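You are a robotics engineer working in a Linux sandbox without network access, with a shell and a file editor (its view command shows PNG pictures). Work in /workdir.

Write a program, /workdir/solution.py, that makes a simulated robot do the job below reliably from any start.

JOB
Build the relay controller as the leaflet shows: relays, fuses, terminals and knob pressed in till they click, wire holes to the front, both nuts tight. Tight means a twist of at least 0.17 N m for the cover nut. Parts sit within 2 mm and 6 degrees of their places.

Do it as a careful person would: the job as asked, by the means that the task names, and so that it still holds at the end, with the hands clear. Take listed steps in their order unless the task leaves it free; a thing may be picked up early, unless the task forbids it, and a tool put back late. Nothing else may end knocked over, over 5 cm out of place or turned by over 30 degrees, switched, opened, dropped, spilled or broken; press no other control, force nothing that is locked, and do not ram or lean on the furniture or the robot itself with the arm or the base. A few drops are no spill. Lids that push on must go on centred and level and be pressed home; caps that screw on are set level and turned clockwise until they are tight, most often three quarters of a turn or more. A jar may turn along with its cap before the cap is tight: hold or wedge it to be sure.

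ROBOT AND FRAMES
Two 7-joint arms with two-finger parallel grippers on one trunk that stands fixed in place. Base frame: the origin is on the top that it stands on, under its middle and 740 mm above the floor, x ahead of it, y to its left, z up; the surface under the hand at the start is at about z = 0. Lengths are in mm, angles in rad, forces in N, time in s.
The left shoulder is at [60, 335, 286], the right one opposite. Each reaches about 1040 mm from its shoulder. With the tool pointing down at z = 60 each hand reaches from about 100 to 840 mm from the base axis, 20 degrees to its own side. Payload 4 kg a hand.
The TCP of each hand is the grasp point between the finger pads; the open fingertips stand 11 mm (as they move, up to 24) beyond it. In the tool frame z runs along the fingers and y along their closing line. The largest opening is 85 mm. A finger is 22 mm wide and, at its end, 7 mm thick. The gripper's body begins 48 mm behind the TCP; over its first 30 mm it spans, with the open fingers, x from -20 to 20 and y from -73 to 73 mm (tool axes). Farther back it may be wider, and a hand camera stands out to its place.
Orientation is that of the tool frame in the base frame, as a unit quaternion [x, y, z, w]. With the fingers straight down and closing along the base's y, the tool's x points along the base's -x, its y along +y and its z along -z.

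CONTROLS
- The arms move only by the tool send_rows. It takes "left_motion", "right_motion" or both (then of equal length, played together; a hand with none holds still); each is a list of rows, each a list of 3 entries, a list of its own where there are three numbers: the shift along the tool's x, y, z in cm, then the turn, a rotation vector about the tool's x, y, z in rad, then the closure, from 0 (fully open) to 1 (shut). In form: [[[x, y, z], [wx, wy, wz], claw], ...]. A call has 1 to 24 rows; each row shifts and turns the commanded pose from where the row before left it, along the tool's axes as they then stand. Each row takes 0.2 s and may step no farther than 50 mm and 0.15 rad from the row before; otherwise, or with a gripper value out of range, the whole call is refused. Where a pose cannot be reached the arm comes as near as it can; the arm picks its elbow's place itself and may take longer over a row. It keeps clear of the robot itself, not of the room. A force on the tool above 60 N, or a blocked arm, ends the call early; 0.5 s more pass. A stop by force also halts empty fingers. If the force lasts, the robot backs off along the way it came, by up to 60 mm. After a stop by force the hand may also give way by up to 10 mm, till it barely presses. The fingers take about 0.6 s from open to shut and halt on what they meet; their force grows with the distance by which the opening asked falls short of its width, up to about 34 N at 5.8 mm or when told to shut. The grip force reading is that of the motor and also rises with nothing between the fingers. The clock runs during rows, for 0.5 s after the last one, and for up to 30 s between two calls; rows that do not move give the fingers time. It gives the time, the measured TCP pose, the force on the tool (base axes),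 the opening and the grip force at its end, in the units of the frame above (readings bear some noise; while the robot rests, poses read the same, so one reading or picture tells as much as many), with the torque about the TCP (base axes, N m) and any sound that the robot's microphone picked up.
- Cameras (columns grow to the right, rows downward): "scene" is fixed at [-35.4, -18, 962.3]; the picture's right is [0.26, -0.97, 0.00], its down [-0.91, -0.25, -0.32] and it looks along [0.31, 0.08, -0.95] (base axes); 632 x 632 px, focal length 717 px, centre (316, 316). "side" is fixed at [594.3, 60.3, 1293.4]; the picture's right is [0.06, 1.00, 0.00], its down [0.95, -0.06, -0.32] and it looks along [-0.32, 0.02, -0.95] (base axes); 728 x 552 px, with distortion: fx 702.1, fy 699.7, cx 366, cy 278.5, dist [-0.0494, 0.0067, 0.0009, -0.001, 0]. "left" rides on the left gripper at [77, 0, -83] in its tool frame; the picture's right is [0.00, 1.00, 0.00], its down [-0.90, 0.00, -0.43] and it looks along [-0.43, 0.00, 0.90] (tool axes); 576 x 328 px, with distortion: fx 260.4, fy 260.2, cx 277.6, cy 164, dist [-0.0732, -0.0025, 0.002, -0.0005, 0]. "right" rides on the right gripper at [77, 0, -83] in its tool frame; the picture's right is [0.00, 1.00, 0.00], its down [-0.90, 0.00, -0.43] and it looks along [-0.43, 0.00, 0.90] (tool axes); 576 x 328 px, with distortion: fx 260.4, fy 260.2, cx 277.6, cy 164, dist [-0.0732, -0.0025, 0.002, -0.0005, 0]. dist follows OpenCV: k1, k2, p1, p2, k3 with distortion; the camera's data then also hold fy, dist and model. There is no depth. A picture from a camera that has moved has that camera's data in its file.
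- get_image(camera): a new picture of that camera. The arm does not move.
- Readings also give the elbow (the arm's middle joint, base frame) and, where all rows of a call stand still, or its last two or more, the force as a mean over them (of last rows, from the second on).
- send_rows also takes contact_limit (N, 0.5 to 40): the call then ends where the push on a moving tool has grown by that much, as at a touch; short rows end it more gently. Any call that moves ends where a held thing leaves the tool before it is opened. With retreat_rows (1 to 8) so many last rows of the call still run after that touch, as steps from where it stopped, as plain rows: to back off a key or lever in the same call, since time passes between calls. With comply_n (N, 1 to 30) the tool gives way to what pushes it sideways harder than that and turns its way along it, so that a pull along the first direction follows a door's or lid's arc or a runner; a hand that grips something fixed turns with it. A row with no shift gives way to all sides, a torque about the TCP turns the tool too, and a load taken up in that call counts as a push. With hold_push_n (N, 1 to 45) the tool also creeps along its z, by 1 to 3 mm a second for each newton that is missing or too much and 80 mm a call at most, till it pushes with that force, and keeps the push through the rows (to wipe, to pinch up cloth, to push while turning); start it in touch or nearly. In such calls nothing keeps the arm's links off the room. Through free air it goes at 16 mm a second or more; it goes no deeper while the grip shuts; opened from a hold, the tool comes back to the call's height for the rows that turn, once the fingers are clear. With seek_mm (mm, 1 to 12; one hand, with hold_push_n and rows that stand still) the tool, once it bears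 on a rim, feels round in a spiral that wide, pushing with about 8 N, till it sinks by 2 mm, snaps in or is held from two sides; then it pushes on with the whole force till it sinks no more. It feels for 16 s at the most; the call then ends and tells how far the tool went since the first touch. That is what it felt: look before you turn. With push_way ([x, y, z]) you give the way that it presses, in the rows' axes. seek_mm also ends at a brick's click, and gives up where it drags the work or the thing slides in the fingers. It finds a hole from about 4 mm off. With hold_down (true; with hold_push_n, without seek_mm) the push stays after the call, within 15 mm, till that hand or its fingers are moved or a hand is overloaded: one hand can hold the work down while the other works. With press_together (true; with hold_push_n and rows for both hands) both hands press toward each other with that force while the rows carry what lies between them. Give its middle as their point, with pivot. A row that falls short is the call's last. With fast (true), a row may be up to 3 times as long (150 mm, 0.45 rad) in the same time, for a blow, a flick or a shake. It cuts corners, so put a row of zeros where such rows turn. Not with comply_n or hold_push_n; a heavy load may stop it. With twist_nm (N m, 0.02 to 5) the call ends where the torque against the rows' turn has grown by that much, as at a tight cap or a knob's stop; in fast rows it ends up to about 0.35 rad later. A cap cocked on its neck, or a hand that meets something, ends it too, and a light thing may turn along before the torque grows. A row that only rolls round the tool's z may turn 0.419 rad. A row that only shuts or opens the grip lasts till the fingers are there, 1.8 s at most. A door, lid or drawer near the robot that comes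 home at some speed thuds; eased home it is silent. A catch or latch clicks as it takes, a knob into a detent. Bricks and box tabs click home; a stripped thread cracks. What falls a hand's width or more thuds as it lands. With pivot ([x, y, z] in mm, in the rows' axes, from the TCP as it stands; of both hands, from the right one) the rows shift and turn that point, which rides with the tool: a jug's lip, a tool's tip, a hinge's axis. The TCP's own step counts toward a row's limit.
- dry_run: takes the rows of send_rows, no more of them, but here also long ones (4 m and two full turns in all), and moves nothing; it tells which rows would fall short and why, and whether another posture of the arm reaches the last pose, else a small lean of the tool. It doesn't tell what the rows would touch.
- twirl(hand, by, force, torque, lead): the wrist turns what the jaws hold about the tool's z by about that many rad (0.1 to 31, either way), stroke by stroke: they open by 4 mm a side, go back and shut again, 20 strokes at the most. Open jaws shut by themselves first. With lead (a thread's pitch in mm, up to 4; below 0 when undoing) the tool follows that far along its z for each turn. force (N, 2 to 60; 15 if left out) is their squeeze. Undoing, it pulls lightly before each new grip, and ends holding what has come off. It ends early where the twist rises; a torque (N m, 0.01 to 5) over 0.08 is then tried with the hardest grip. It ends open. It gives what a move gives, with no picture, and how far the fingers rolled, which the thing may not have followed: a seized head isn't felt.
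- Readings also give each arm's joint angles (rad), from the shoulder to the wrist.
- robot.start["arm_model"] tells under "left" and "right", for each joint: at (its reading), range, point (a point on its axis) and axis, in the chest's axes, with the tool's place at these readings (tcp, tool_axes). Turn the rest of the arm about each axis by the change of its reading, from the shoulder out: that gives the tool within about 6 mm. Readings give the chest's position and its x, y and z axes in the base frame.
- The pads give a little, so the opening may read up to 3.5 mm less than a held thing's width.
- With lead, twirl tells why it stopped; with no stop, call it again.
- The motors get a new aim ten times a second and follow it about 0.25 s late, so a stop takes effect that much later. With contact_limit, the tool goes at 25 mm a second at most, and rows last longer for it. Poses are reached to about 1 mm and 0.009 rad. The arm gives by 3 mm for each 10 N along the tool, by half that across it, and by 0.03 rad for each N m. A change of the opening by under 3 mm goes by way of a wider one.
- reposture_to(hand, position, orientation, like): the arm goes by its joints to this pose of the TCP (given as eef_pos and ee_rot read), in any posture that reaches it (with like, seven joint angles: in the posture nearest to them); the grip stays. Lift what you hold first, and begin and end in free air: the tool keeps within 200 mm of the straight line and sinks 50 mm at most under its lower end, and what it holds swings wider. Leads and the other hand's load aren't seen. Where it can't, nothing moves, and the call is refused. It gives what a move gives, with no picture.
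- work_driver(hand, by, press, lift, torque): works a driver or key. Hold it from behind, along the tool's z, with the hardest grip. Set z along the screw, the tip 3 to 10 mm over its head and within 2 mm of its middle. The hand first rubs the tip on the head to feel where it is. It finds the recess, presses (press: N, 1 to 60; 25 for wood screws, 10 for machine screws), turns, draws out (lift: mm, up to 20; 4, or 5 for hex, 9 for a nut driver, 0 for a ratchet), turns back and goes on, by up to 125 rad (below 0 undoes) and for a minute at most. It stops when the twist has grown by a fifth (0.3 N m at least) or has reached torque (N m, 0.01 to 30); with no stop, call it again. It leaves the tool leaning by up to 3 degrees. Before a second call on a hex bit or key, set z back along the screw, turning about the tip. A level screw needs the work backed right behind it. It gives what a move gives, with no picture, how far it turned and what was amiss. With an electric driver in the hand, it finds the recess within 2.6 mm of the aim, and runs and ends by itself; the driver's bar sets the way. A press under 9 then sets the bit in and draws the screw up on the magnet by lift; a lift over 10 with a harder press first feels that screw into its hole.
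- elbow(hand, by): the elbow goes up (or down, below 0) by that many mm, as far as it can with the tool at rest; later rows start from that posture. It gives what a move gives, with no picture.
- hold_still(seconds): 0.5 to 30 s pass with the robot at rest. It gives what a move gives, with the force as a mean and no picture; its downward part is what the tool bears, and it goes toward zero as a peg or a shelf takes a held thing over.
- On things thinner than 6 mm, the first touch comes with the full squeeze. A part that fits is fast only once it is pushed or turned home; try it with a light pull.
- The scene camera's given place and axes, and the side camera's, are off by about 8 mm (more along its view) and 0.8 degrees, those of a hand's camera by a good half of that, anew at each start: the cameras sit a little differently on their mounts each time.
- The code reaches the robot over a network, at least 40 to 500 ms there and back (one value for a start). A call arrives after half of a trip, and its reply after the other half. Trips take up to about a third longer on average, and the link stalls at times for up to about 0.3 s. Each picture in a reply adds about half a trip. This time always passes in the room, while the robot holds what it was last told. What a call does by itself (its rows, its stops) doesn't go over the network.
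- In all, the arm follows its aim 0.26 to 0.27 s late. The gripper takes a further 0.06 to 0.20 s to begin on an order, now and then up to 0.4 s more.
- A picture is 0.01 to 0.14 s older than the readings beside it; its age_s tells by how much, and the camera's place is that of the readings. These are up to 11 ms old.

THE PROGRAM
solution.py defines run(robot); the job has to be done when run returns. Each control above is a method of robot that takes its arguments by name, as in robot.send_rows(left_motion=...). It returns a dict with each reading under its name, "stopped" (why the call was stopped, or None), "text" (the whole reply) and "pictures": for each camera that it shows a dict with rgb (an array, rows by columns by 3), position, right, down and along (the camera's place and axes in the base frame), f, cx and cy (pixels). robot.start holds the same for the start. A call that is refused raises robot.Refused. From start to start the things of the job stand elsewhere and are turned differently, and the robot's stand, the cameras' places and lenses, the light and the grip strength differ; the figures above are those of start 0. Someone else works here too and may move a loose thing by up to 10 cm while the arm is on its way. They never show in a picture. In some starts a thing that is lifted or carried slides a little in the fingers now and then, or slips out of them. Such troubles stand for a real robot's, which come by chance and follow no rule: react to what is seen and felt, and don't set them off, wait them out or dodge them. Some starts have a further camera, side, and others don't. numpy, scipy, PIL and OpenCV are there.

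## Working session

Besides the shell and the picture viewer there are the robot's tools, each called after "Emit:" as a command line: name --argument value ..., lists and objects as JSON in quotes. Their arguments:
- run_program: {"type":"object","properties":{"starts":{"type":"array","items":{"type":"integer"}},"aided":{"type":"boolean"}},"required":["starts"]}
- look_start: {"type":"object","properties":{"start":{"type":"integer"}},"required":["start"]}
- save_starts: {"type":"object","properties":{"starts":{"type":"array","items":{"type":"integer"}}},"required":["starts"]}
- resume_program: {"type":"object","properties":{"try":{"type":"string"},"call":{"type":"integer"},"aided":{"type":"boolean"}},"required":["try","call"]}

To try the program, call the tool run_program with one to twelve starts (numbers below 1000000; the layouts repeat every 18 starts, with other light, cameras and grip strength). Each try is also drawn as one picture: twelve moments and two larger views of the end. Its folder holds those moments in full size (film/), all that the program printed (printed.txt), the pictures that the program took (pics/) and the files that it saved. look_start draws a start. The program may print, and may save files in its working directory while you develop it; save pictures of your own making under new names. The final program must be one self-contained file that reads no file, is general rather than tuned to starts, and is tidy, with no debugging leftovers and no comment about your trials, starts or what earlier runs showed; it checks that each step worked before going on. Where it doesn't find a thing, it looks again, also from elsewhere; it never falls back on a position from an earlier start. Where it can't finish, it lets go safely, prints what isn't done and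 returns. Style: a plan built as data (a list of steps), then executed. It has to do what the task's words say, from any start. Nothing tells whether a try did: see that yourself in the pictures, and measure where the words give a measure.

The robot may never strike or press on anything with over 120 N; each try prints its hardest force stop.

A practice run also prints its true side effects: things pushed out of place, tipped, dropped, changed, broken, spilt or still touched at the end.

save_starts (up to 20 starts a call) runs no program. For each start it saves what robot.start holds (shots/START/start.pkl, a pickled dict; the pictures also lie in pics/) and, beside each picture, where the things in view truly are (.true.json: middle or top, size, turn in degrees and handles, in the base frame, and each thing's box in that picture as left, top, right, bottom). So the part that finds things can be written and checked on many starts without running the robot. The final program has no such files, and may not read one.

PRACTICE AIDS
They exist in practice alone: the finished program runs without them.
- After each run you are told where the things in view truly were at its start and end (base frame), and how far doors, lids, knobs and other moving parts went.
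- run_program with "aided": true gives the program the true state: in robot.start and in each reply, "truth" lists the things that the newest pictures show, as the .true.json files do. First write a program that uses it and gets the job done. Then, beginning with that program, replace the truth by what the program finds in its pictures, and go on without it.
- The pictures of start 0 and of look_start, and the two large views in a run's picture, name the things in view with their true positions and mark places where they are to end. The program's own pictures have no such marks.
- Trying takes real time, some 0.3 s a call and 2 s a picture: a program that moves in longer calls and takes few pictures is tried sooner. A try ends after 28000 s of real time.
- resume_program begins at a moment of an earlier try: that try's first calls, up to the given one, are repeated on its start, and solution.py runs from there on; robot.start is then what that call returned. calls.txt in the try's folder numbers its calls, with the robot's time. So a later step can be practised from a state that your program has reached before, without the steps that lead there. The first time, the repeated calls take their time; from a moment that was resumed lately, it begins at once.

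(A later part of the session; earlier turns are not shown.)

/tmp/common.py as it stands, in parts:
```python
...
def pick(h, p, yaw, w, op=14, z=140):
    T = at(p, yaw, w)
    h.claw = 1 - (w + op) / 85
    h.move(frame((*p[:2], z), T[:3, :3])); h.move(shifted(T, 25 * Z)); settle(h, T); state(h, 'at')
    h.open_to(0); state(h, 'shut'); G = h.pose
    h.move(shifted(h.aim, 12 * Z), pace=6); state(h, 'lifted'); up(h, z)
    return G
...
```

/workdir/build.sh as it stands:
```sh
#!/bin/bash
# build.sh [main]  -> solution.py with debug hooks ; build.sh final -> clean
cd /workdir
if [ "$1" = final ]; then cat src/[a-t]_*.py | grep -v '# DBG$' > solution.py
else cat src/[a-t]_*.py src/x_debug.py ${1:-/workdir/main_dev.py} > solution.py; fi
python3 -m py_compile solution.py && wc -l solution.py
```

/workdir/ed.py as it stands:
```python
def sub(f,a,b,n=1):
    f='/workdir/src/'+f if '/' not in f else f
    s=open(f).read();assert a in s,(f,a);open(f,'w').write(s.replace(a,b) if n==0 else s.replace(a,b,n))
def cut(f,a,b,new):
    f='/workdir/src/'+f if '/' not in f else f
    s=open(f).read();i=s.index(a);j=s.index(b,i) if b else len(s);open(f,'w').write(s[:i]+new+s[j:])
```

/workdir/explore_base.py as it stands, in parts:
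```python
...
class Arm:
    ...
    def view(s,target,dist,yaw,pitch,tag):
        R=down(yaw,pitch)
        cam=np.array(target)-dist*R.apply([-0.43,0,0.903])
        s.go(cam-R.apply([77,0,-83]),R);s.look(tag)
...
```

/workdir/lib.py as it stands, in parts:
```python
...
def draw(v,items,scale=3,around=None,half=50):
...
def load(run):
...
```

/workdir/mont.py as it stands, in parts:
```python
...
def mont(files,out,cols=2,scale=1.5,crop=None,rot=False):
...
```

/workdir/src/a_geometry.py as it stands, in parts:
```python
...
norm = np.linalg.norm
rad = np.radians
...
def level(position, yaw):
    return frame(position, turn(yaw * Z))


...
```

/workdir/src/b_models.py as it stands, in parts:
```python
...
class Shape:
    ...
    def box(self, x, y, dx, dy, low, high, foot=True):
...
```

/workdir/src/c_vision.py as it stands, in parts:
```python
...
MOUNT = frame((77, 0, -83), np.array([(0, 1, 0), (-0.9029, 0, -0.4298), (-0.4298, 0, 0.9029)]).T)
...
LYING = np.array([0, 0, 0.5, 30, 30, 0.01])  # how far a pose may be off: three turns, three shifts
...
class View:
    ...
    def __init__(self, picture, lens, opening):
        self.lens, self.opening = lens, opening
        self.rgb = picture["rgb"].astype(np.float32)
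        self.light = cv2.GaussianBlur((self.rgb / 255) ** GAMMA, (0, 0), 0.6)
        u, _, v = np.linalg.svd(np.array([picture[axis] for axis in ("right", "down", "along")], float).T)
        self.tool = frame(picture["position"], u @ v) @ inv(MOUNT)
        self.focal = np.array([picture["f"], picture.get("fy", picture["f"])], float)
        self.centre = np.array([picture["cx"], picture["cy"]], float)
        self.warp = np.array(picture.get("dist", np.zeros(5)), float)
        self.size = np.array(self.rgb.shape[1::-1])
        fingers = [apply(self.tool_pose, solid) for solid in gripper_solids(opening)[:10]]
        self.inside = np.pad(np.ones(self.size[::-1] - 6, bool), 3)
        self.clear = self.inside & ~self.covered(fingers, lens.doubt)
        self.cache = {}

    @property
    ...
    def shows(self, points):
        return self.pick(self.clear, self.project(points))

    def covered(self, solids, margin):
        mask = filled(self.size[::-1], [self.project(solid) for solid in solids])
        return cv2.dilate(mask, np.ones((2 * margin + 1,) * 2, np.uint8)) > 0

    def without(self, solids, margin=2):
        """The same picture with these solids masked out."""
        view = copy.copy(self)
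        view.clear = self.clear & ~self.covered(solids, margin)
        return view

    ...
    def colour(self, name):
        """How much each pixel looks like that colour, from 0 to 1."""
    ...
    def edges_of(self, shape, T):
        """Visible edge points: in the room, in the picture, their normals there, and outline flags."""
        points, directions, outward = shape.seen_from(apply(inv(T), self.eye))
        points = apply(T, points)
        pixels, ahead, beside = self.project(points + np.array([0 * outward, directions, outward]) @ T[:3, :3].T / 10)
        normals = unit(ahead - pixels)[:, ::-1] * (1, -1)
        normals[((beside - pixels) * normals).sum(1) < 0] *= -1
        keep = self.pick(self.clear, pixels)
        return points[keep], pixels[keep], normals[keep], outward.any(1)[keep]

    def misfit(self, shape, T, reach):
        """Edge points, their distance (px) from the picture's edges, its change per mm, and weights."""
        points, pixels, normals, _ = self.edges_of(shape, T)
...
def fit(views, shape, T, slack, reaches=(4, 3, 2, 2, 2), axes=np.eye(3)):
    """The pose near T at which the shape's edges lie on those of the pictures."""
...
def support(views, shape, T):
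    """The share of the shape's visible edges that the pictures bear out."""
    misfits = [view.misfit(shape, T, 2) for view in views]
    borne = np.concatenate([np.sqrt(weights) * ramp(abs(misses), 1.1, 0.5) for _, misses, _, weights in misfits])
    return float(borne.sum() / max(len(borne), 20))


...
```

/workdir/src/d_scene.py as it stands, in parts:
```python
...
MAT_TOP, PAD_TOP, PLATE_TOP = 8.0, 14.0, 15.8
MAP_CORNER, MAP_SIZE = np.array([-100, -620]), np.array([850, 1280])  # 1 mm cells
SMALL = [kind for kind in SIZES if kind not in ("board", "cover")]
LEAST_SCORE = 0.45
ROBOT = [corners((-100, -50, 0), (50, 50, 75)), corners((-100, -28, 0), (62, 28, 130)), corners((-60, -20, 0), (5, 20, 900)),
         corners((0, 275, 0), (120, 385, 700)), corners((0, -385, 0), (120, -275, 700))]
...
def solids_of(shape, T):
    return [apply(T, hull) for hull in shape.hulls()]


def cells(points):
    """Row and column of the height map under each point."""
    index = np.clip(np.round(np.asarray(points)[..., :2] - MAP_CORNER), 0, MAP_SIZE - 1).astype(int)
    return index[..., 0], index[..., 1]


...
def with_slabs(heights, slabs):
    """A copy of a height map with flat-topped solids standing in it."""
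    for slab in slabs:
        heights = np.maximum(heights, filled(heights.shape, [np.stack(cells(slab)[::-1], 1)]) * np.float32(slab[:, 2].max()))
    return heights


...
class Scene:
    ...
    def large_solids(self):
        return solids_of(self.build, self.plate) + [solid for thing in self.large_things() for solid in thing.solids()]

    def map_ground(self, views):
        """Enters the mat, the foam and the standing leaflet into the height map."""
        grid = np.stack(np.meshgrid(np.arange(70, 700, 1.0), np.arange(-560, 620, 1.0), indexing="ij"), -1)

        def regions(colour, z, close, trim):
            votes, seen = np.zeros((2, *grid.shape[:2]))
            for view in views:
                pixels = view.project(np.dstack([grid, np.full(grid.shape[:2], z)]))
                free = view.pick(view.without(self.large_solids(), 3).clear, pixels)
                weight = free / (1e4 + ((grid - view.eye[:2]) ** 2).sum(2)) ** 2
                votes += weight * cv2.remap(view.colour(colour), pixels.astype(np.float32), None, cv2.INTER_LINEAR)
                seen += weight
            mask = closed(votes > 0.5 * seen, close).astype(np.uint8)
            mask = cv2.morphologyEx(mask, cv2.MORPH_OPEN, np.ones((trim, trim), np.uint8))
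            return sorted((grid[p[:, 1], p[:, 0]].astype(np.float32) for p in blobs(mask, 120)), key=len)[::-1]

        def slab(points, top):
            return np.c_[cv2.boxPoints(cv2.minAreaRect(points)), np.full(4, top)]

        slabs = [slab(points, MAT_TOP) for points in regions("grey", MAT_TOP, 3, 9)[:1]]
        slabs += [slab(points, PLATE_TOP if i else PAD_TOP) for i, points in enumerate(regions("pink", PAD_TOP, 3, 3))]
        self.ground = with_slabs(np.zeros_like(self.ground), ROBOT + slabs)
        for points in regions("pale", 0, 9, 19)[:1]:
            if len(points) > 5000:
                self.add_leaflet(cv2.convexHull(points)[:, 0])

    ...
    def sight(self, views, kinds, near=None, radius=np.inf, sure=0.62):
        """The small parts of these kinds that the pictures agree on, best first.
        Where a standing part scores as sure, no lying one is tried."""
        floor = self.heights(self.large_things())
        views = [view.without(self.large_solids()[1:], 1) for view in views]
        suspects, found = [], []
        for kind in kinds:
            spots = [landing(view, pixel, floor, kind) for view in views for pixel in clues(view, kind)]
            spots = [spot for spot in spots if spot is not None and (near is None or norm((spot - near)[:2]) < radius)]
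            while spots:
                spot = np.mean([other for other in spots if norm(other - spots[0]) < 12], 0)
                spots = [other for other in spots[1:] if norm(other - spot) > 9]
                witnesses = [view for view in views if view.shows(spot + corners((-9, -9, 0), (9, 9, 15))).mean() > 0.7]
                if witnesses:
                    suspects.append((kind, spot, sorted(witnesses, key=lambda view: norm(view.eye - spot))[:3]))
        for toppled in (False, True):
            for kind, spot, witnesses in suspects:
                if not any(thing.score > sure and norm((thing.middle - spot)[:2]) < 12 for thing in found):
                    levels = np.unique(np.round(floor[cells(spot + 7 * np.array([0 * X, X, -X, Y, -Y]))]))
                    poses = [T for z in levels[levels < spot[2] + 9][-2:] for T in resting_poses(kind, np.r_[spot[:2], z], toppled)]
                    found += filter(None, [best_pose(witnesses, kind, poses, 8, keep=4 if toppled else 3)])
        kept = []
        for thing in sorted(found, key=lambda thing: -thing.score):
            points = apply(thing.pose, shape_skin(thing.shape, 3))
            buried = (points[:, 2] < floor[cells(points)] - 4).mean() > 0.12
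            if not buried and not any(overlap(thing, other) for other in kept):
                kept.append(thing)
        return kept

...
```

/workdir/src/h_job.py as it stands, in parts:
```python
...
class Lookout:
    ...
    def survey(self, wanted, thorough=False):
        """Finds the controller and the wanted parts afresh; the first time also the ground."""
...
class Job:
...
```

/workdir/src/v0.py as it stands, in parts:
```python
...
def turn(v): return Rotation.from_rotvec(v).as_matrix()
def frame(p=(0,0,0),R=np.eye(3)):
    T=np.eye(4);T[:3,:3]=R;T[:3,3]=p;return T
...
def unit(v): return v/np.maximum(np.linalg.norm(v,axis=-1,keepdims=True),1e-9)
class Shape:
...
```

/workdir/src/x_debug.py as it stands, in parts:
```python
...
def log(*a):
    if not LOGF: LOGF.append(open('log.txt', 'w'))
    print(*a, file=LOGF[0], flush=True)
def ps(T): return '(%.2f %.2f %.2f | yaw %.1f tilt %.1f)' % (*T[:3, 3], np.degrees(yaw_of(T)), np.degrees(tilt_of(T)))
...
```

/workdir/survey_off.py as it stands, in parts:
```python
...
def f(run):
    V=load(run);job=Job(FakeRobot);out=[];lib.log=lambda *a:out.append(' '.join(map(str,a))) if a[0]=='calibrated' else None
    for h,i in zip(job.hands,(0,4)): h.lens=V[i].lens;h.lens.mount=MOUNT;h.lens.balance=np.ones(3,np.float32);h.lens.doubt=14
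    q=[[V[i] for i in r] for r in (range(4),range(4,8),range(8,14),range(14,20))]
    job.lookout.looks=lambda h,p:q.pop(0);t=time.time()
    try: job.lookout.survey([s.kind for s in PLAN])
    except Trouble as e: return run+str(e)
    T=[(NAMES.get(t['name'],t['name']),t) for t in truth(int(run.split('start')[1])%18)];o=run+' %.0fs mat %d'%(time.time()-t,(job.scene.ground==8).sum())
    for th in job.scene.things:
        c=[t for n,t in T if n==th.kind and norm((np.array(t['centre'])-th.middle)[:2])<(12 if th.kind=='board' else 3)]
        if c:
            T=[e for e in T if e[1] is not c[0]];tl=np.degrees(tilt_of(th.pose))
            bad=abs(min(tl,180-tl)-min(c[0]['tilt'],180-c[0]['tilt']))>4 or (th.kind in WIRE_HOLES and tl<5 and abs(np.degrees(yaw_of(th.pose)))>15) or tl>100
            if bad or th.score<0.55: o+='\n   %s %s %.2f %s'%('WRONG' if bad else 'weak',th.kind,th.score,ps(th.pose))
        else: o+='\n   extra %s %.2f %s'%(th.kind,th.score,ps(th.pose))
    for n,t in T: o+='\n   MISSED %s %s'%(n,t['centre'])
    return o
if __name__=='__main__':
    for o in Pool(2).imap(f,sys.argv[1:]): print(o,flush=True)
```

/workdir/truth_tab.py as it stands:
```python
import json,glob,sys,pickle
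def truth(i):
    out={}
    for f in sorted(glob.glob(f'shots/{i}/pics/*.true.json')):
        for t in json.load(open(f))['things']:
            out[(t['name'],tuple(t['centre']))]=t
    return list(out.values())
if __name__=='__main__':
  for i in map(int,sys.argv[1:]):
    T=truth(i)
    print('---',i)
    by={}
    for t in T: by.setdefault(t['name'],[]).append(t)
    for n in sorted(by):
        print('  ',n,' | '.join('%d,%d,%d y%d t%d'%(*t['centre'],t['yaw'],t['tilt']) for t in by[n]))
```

View /workdir/start0/pics/000_scene.png

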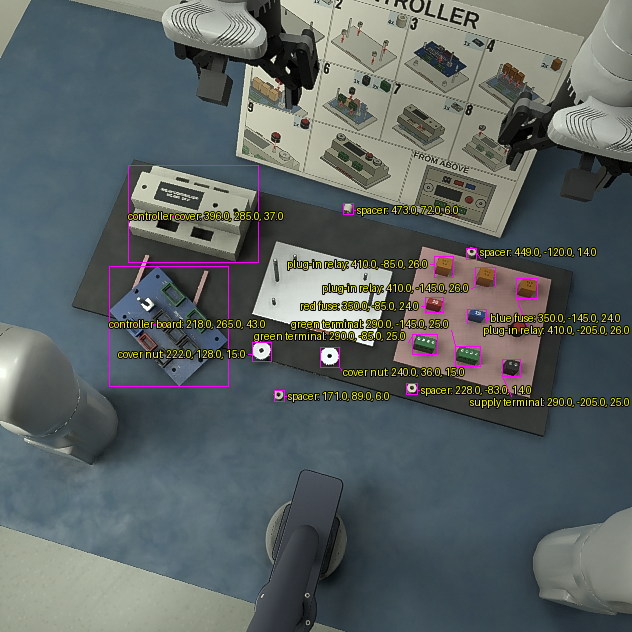

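```bash
cd /workdir && python3 - <<'E'
from ed import *
cut('d_scene.py','        def slab(points, top):','        self.ground = with_slabs(np.zeros_like(self.ground), ROBOT + slabs)','''        def slab(points, top, size=None):
            middle, sides, angle = box = cv2.minAreaRect(points)
            if size is None or norm(np.sort(sides) - size) > 40:
                return np.c_[cv2.boxPoints(box), np.full(4, top)]
            shape = Shape(8).box(0, 0, *size, -1, 0, foot=False)
            poses = [fit(views, shape, level((*middle, top), rad(angle + spin)), LYING, (6, 5, 4, 3, 2)) for spin in (0, 90)]
            T = max(poses, key=lambda T: support(views, shape, T))
            log("slab", sides, ps(T), support(views, shape, T))  # DBG
            return solids_of(shape, T)[0].round()

        slabs = [slab(points, MAT_TOP, MAT_SIZE) for points in regions("grey", MAT_TOP, 3, 9)[:1]]
        slabs += [slab(points, *((PLATE_TOP,) if i else (PAD_TOP, PAD_SIZE)))
                  for i, points in enumerate(regions("pink", PAD_TOP, 3, 3))]
''')
sub('d_scene.py','''        grid = np.stack(np.meshgrid(np.arange(70, 700, 1.0), np.arange(-560, 620, 1.0), indexing="ij"), -1)
''','''        grid = np.stack(np.meshgrid(np.arange(70, 700, 1.0), np.arange(-560, 620, 1.0), indexing="ij"), -1)
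        views = [view.without(self.large_solids(), 3) for view in views]
''')
sub('d_scene.py','''                free = view.pick(view.without(self.large_solids(), 3).clear, pixels)
                weight = free /''','''                weight = view.pick(view.clear, pixels) /''')
sub('d_scene.py','MAP_CORNER, MAP_SIZE =','MAT_SIZE, PAD_SIZE = (249, 679), (179, 189)\nMAP_CORNER, MAP_SIZE =')
sub('/workdir/survey_off.py',"if a[0]=='calibrated' else None","if a[0]=='slab' else None")
sub('/workdir/survey_off.py',"    return o\n","    return o+'\\n  '+'\\n  '.join(out)\n")
E
time python3 survey_off.py 014_start45 014_start46
```

```text
014_start45 59s mat 134721
   extra knob 0.53 (365.91 -314.70 14.00 | yaw 0.0 tilt 0.0)
   weak spacer 0.50 (202.24 -167.99 6.00 | yaw -0.2 tilt 90.0)
  slab (678.0, 249.0) (342.18 -30.08 8.00 | yaw 179.7 tilt 0.0) 0.40882863777144435
  slab (192.0, 180.0) (350.56 -244.72 14.00 | yaw 179.6 tilt 0.0) 0.6517816832408008
  slab (678.0, 251.0) (340.03 -30.65 8.00 | yaw -180.0 tilt 0.0) 0.7939161097800025
  slab (192.0, 182.0) (349.71 -244.88 14.00 | yaw 179.9 tilt 0.0) 0.9639147490932587
014_start46 59s mat 135092
   weak board 0.52 (240.31 317.34 15.42 | yaw -85.2 tilt 8.8)
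   weak green terminal 0.54 (287.92 -145.48 14.00 | yaw -2.0 tilt 0.0)
   weak supply terminal 0.52 (290.05 -204.37 14.00 | yaw -4.6 tilt 0.0)
   weak spacer 0.50 (455.53 268.22 8.00 | yaw -0.0 tilt 0.0)
   MISSED spacer [208.0, -36.0, 6.0]
  slab (678.2267456054688, 254.55653381347656) (338.55 72.96 8.00 | yaw 179.6 tilt 0.0) 0.48877983457591145
  slab (191.0, 183.0) (347.04 -140.86 14.00 | yaw 179.9 tilt 0.0) 0.8168874546875966
  slab (252.99996948242188, 680.9998779296875) (340.33 69.55 8.00 | yaw -0.3 tilt 0.0) 0.5759227493653403
  slab (192.0, 183.0) (349.23 -144.92 14.00 | yaw 179.8 tilt 0.0) 0.8646703744996127
real	1m0.926s
user	1m48.759s
sys	0m8.096s
```

```bash
cd /workdir && cat > tmp/q.py <<'E'
import sys; sys.path.insert(0,'/workdir')
from lib import *
V=load('014_start46')
P=np.array([208,-36,6.])
ims=[]
for i in range(20):
    v=V[i]
    if v.shows(P): 
        print(i,v.side,norm(v.eye-P),v.lens.balance)
        im=draw(v,[],4,P,20)
        m=copy.copy(v);m.rgb=np.dstack([v.colour('pale')*255]*3)
        ims+=[im,draw(m,[],4,P,20)]
cv2.imwrite('tmp/a.png',mont(ims,6)[...,::-1] if mont.__code__.co_argcount>1 else 0)
E
cat mont.py; python3 tmp/q.py
```

```text
import sys
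from PIL import Image, ImageDraw
def mont(files,out,cols=2,scale=1.5,crop=None,rot=False):
    ims=[]
    for f in files:
        im=Image.open(f).convert('RGB') if isinstance(f,str) else Image.fromarray(f)
        if crop: im=im.crop(crop)
        if rot: im=im.rotate(180)
        im=im.resize((int(im.width*scale),int(im.height*scale)),Image.BICUBIC)
        if isinstance(f,str): ImageDraw.Draw(im).text((3,3),f.split('/')[-1],fill=(255,255,0))
        ims.append(im)
    w=max(i.width for i in ims);h=max(i.height for i in ims)
    W=Image.new('RGB',(w*cols,h*((len(ims)+cols-1)//cols)))
    for i,im in enumerate(ims): W.paste(im,((i%cols)*w,(i//cols)*h))
    W.save(out)
if __name__=='__main__':
    run=sys.argv[1]; cols=int(sys.argv[2]); sc=float(sys.argv[3])
    import glob
    fs=[]
    for n in sys.argv[4:]:
        fs+=sorted(glob.glob(f'runs/{run}*/pics/{int(n):03d}_*.png'))
    mont(fs,'tmp/m.png',cols,sc)
1 left 467.52191850559456 [1.09 1.06 1.12]
2 left 394.48232331444007 [1.09 1.06 1.12]
5 right 460.945974894172 [1.07 0.97 0.92]
6 right 401.40972427659494 [1.07 0.97 0.92]
7 right 434.95507572829223 [1.07 0.97 0.92]
8 right 270.26168282421753 [1.07 0.97 0.92]
9 right 340.835402713704 [1.07 0.97 0.92]
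10 right 295.72064624940793 [1.07 0.97 0.92]
11 right 303.35448570686276 [1.07 0.97 0.92]
12 right 301.5879471769175 [1.07 0.97 0.92]
13 right 252.6847009253134 [1.07 0.97 0.92]
15 left 265.0295247560308 [1.09 1.06 1.12]
16 left 343.21519626290274 [1.09 1.06 1.12]
17 left 288.47932807000313 [1.09 1.06 1.12]
19 left 253.80120211080614 [1.09 1.06 1.12]Traceback (most recent call last):
    format = EXTENSION[ext]
             ~~~~~~~~~^^^^^
KeyError: ''

The above exception was the direct cause of the following exception:

Traceback (most recent call last):
  File "/workdir/tmp/q.py", line 13, in <module>
    cv2.imwrite('tmp/a.png',mont(ims,6)[...,::-1] if mont.__code__.co_argcount>1 else 0)
                            ~~~~^^^^^^^
  File "/workdir/mont.py", line 15, in mont
    W.save(out)
    ~~~~~~^^^^^
ValueError: unknown file extension: 
```

```bash
cd /workdir && sed -i "s|^cv2.imwrite.*|mont(ims,'tmp/a.png',8,1)|" tmp/q.py && python3 tmp/q.py >/dev/null
```

```text
(no output)
```

View /workdir/tmp/a.png

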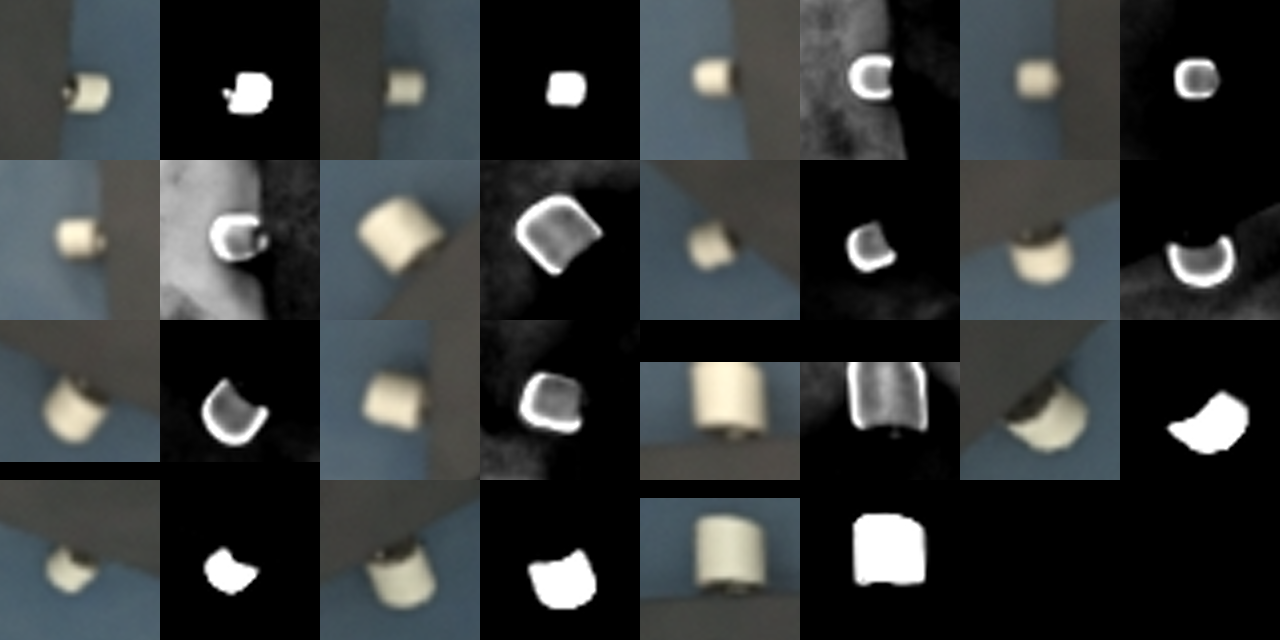

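```bash
cd /workdir && cat > tmp/q.py <<'E'
import sys; sys.path.insert(0,'/workdir')
from lib import *
import lib
run='014_start46'
V=load(run);job=Job(FakeRobot);lib.log=lambda *a:None
for h,i in zip(job.hands,(0,4)): h.lens=V[i].lens;h.lens.mount=MOUNT;h.lens.balance=np.ones(3,np.float32);h.lens.doubt=14
q=[[V[i] for i in r] for r in (range(4),range(4,8),range(8,14),range(14,20))]
job.lookout.looks=lambda h,p:q.pop(0)
job.lookout.survey(['board','cover'])
print([h.lens.balance for h in job.hands])
bp=lib.best_pose
def best_pose(views,kind,poses,radius,*a,**k):
    t=bp(views,kind,poses,radius,*a,**k)
    print(kind,len(poses),poses and poses[0][:3,3],[v.n for v in views],t and (round(t.score,2),ps(t.pose)))
    return t
lib.best_pose=best_pose
for t in job.scene.sight([V[i] for i in range(20)],['spacer'],np.array([208,-36,0.]),30): print(t.score,ps(t.pose))
P=np.array([208,-36,6.]);ims=[]
for i in (8,13,15,19):
    v=V[i];m=copy.copy(v);m.rgb=np.dstack([v.colour('pale')*255]*3)
    T=level((208,-36,6),0)@frame(R=turn(np.pi/2*Y))@frame((0,0,-6))
    ims+=[draw(v,[('spacer',T)],8,P,20),draw(m,[],8,P,20)]
mont(ims,'tmp/a.png',4,1)
E
python3 tmp/q.py
```

```text
[array([1.08, 1.06, 1.12], dtype=float32), array([0.98, 1.01, 1.08], dtype=float32)]
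spacer 1 [204.59 -34.5    0.  ] [15, 8, 10] None
spacer 12 [198.59 -34.5    6.  ] [15, 8, 10] None
```

View /workdir/tmp/a.png

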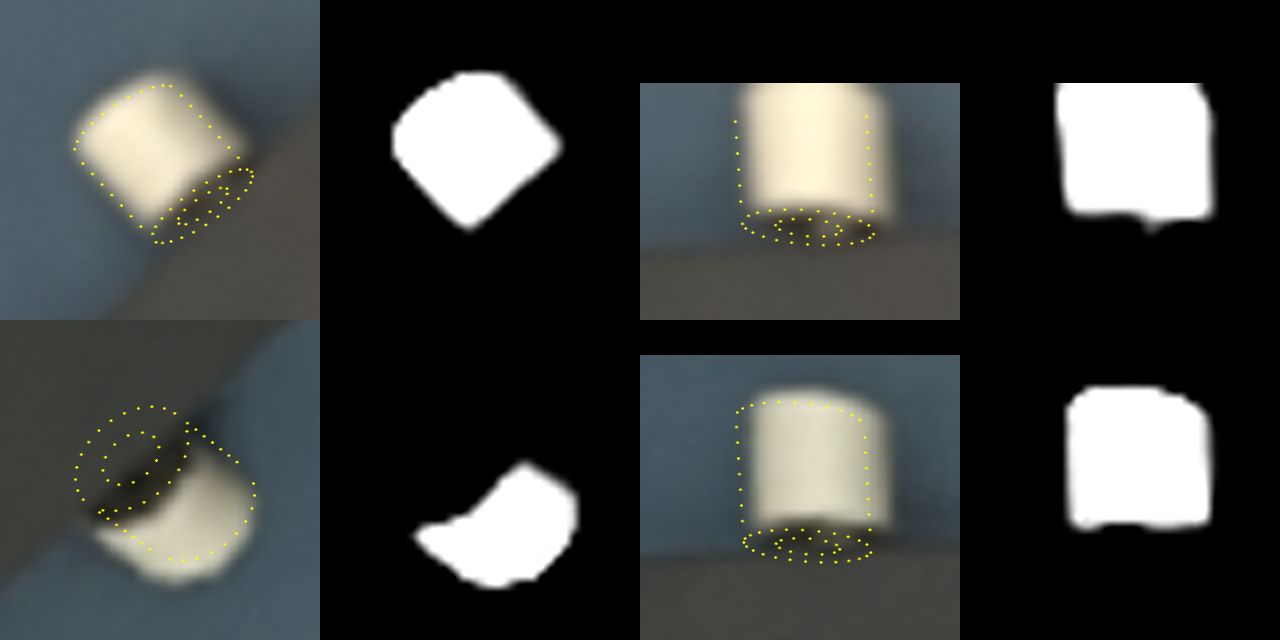

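```bash
cd /workdir && python3 - <<'E'
from ed import *
sub('c_vision.py','''        self.cache = {}
''','''        self.cache, self.floor = {}, None
''')
sub('c_vision.py','''    def without(self, solids, margin=2):
        """The same picture with these solids masked out."""
        view = copy.copy(self)
        view.clear = self.clear & ~self.covered(solids, margin)
''','''    def without(self, solids, margin=2, floor=None):
        """The same picture with these solids masked out; a floor (a height map) hides what is behind its steps."""
        view = copy.copy(self)
        view.clear, view.floor = self.clear & ~self.covered(solids, margin), floor
''')
sub('c_vision.py','''        keep = self.pick(self.clear, pixels)
''','''        keep = self.pick(self.clear, pixels)
        if self.floor is not None:
            way = points + unit(self.eye - points) * np.array([3, 6, 10])[:, None, None]
            keep &= (way[..., 2] > self.floor[cells(way)] - 1).all(0)
''')
sub('d_scene.py','view.without(self.large_solids()[1:], 1) for','view.without(self.large_solids()[1:], 1, floor) for')
sub('d_scene.py','LEAST_SCORE = 0.45','LEAST_SCORE = 0.4')
E
python3 tmp/q.py; python3 survey_off.py 014_start45 014_start38; ./build.sh
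```

```text
[array([1.08, 1.06, 1.12], dtype=float32), array([0.98, 1.01, 1.08], dtype=float32)]
spacer 1 [204.59 -34.5    0.  ] [15, 8, 10] (np.float64(0.44), '(206.53 -34.34 -0.00 | yaw -0.0 tilt 0.0)')
spacer 12 [198.59 -34.5    6.  ] [15, 8, 10] (np.float64(0.51), '(200.97 -34.60 6.00 | yaw -1.8 tilt 90.0)')
0.5132661468947541 (200.97 -34.60 6.00 | yaw -1.8 tilt 90.0)
014_start45 62s mat 134721
   extra knob 0.53 (365.91 -314.70 14.00 | yaw 0.0 tilt 0.0)
  slab (678.0, 249.0) (342.18 -30.08 8.00 | yaw 179.7 tilt 0.0) 0.40882863777144435
  slab (192.0, 180.0) (350.56 -244.72 14.00 | yaw 179.6 tilt 0.0) 0.6517816832408008
  slab (678.0, 251.0) (340.03 -30.65 8.00 | yaw -180.0 tilt 0.0) 0.7939161097800025
  slab (192.0, 182.0) (349.71 -244.88 14.00 | yaw 179.9 tilt 0.0) 0.9639147490932587
014_start38 66s mat 134856
   extra knob 0.68 (334.23 -287.05 14.00 | yaw -0.1 tilt 0.0)
   WRONG green terminal 0.63 (290.05 -184.92 40.00 | yaw -90.0 tilt 180.0)
  slab (678.0255737304688, 253.6416778564453) (336.97 -29.73 8.00 | yaw 179.6 tilt 0.0) 0.47968942539208
  slab (193.66278076171875, 185.0928192138672) (346.83 -243.09 14.00 | yaw 179.6 tilt 0.0) 0.4077435462656603
  slab (680.0702514648438, 251.85699462890625) (339.88 -30.33 8.00 | yaw 180.0 tilt 0.0) 0.8260757629019101
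  slab (192.0, 181.0) (349.78 -244.70 14.00 | yaw -179.9 tilt 0.0) 0.9076469992950255
1747 solution.py
```

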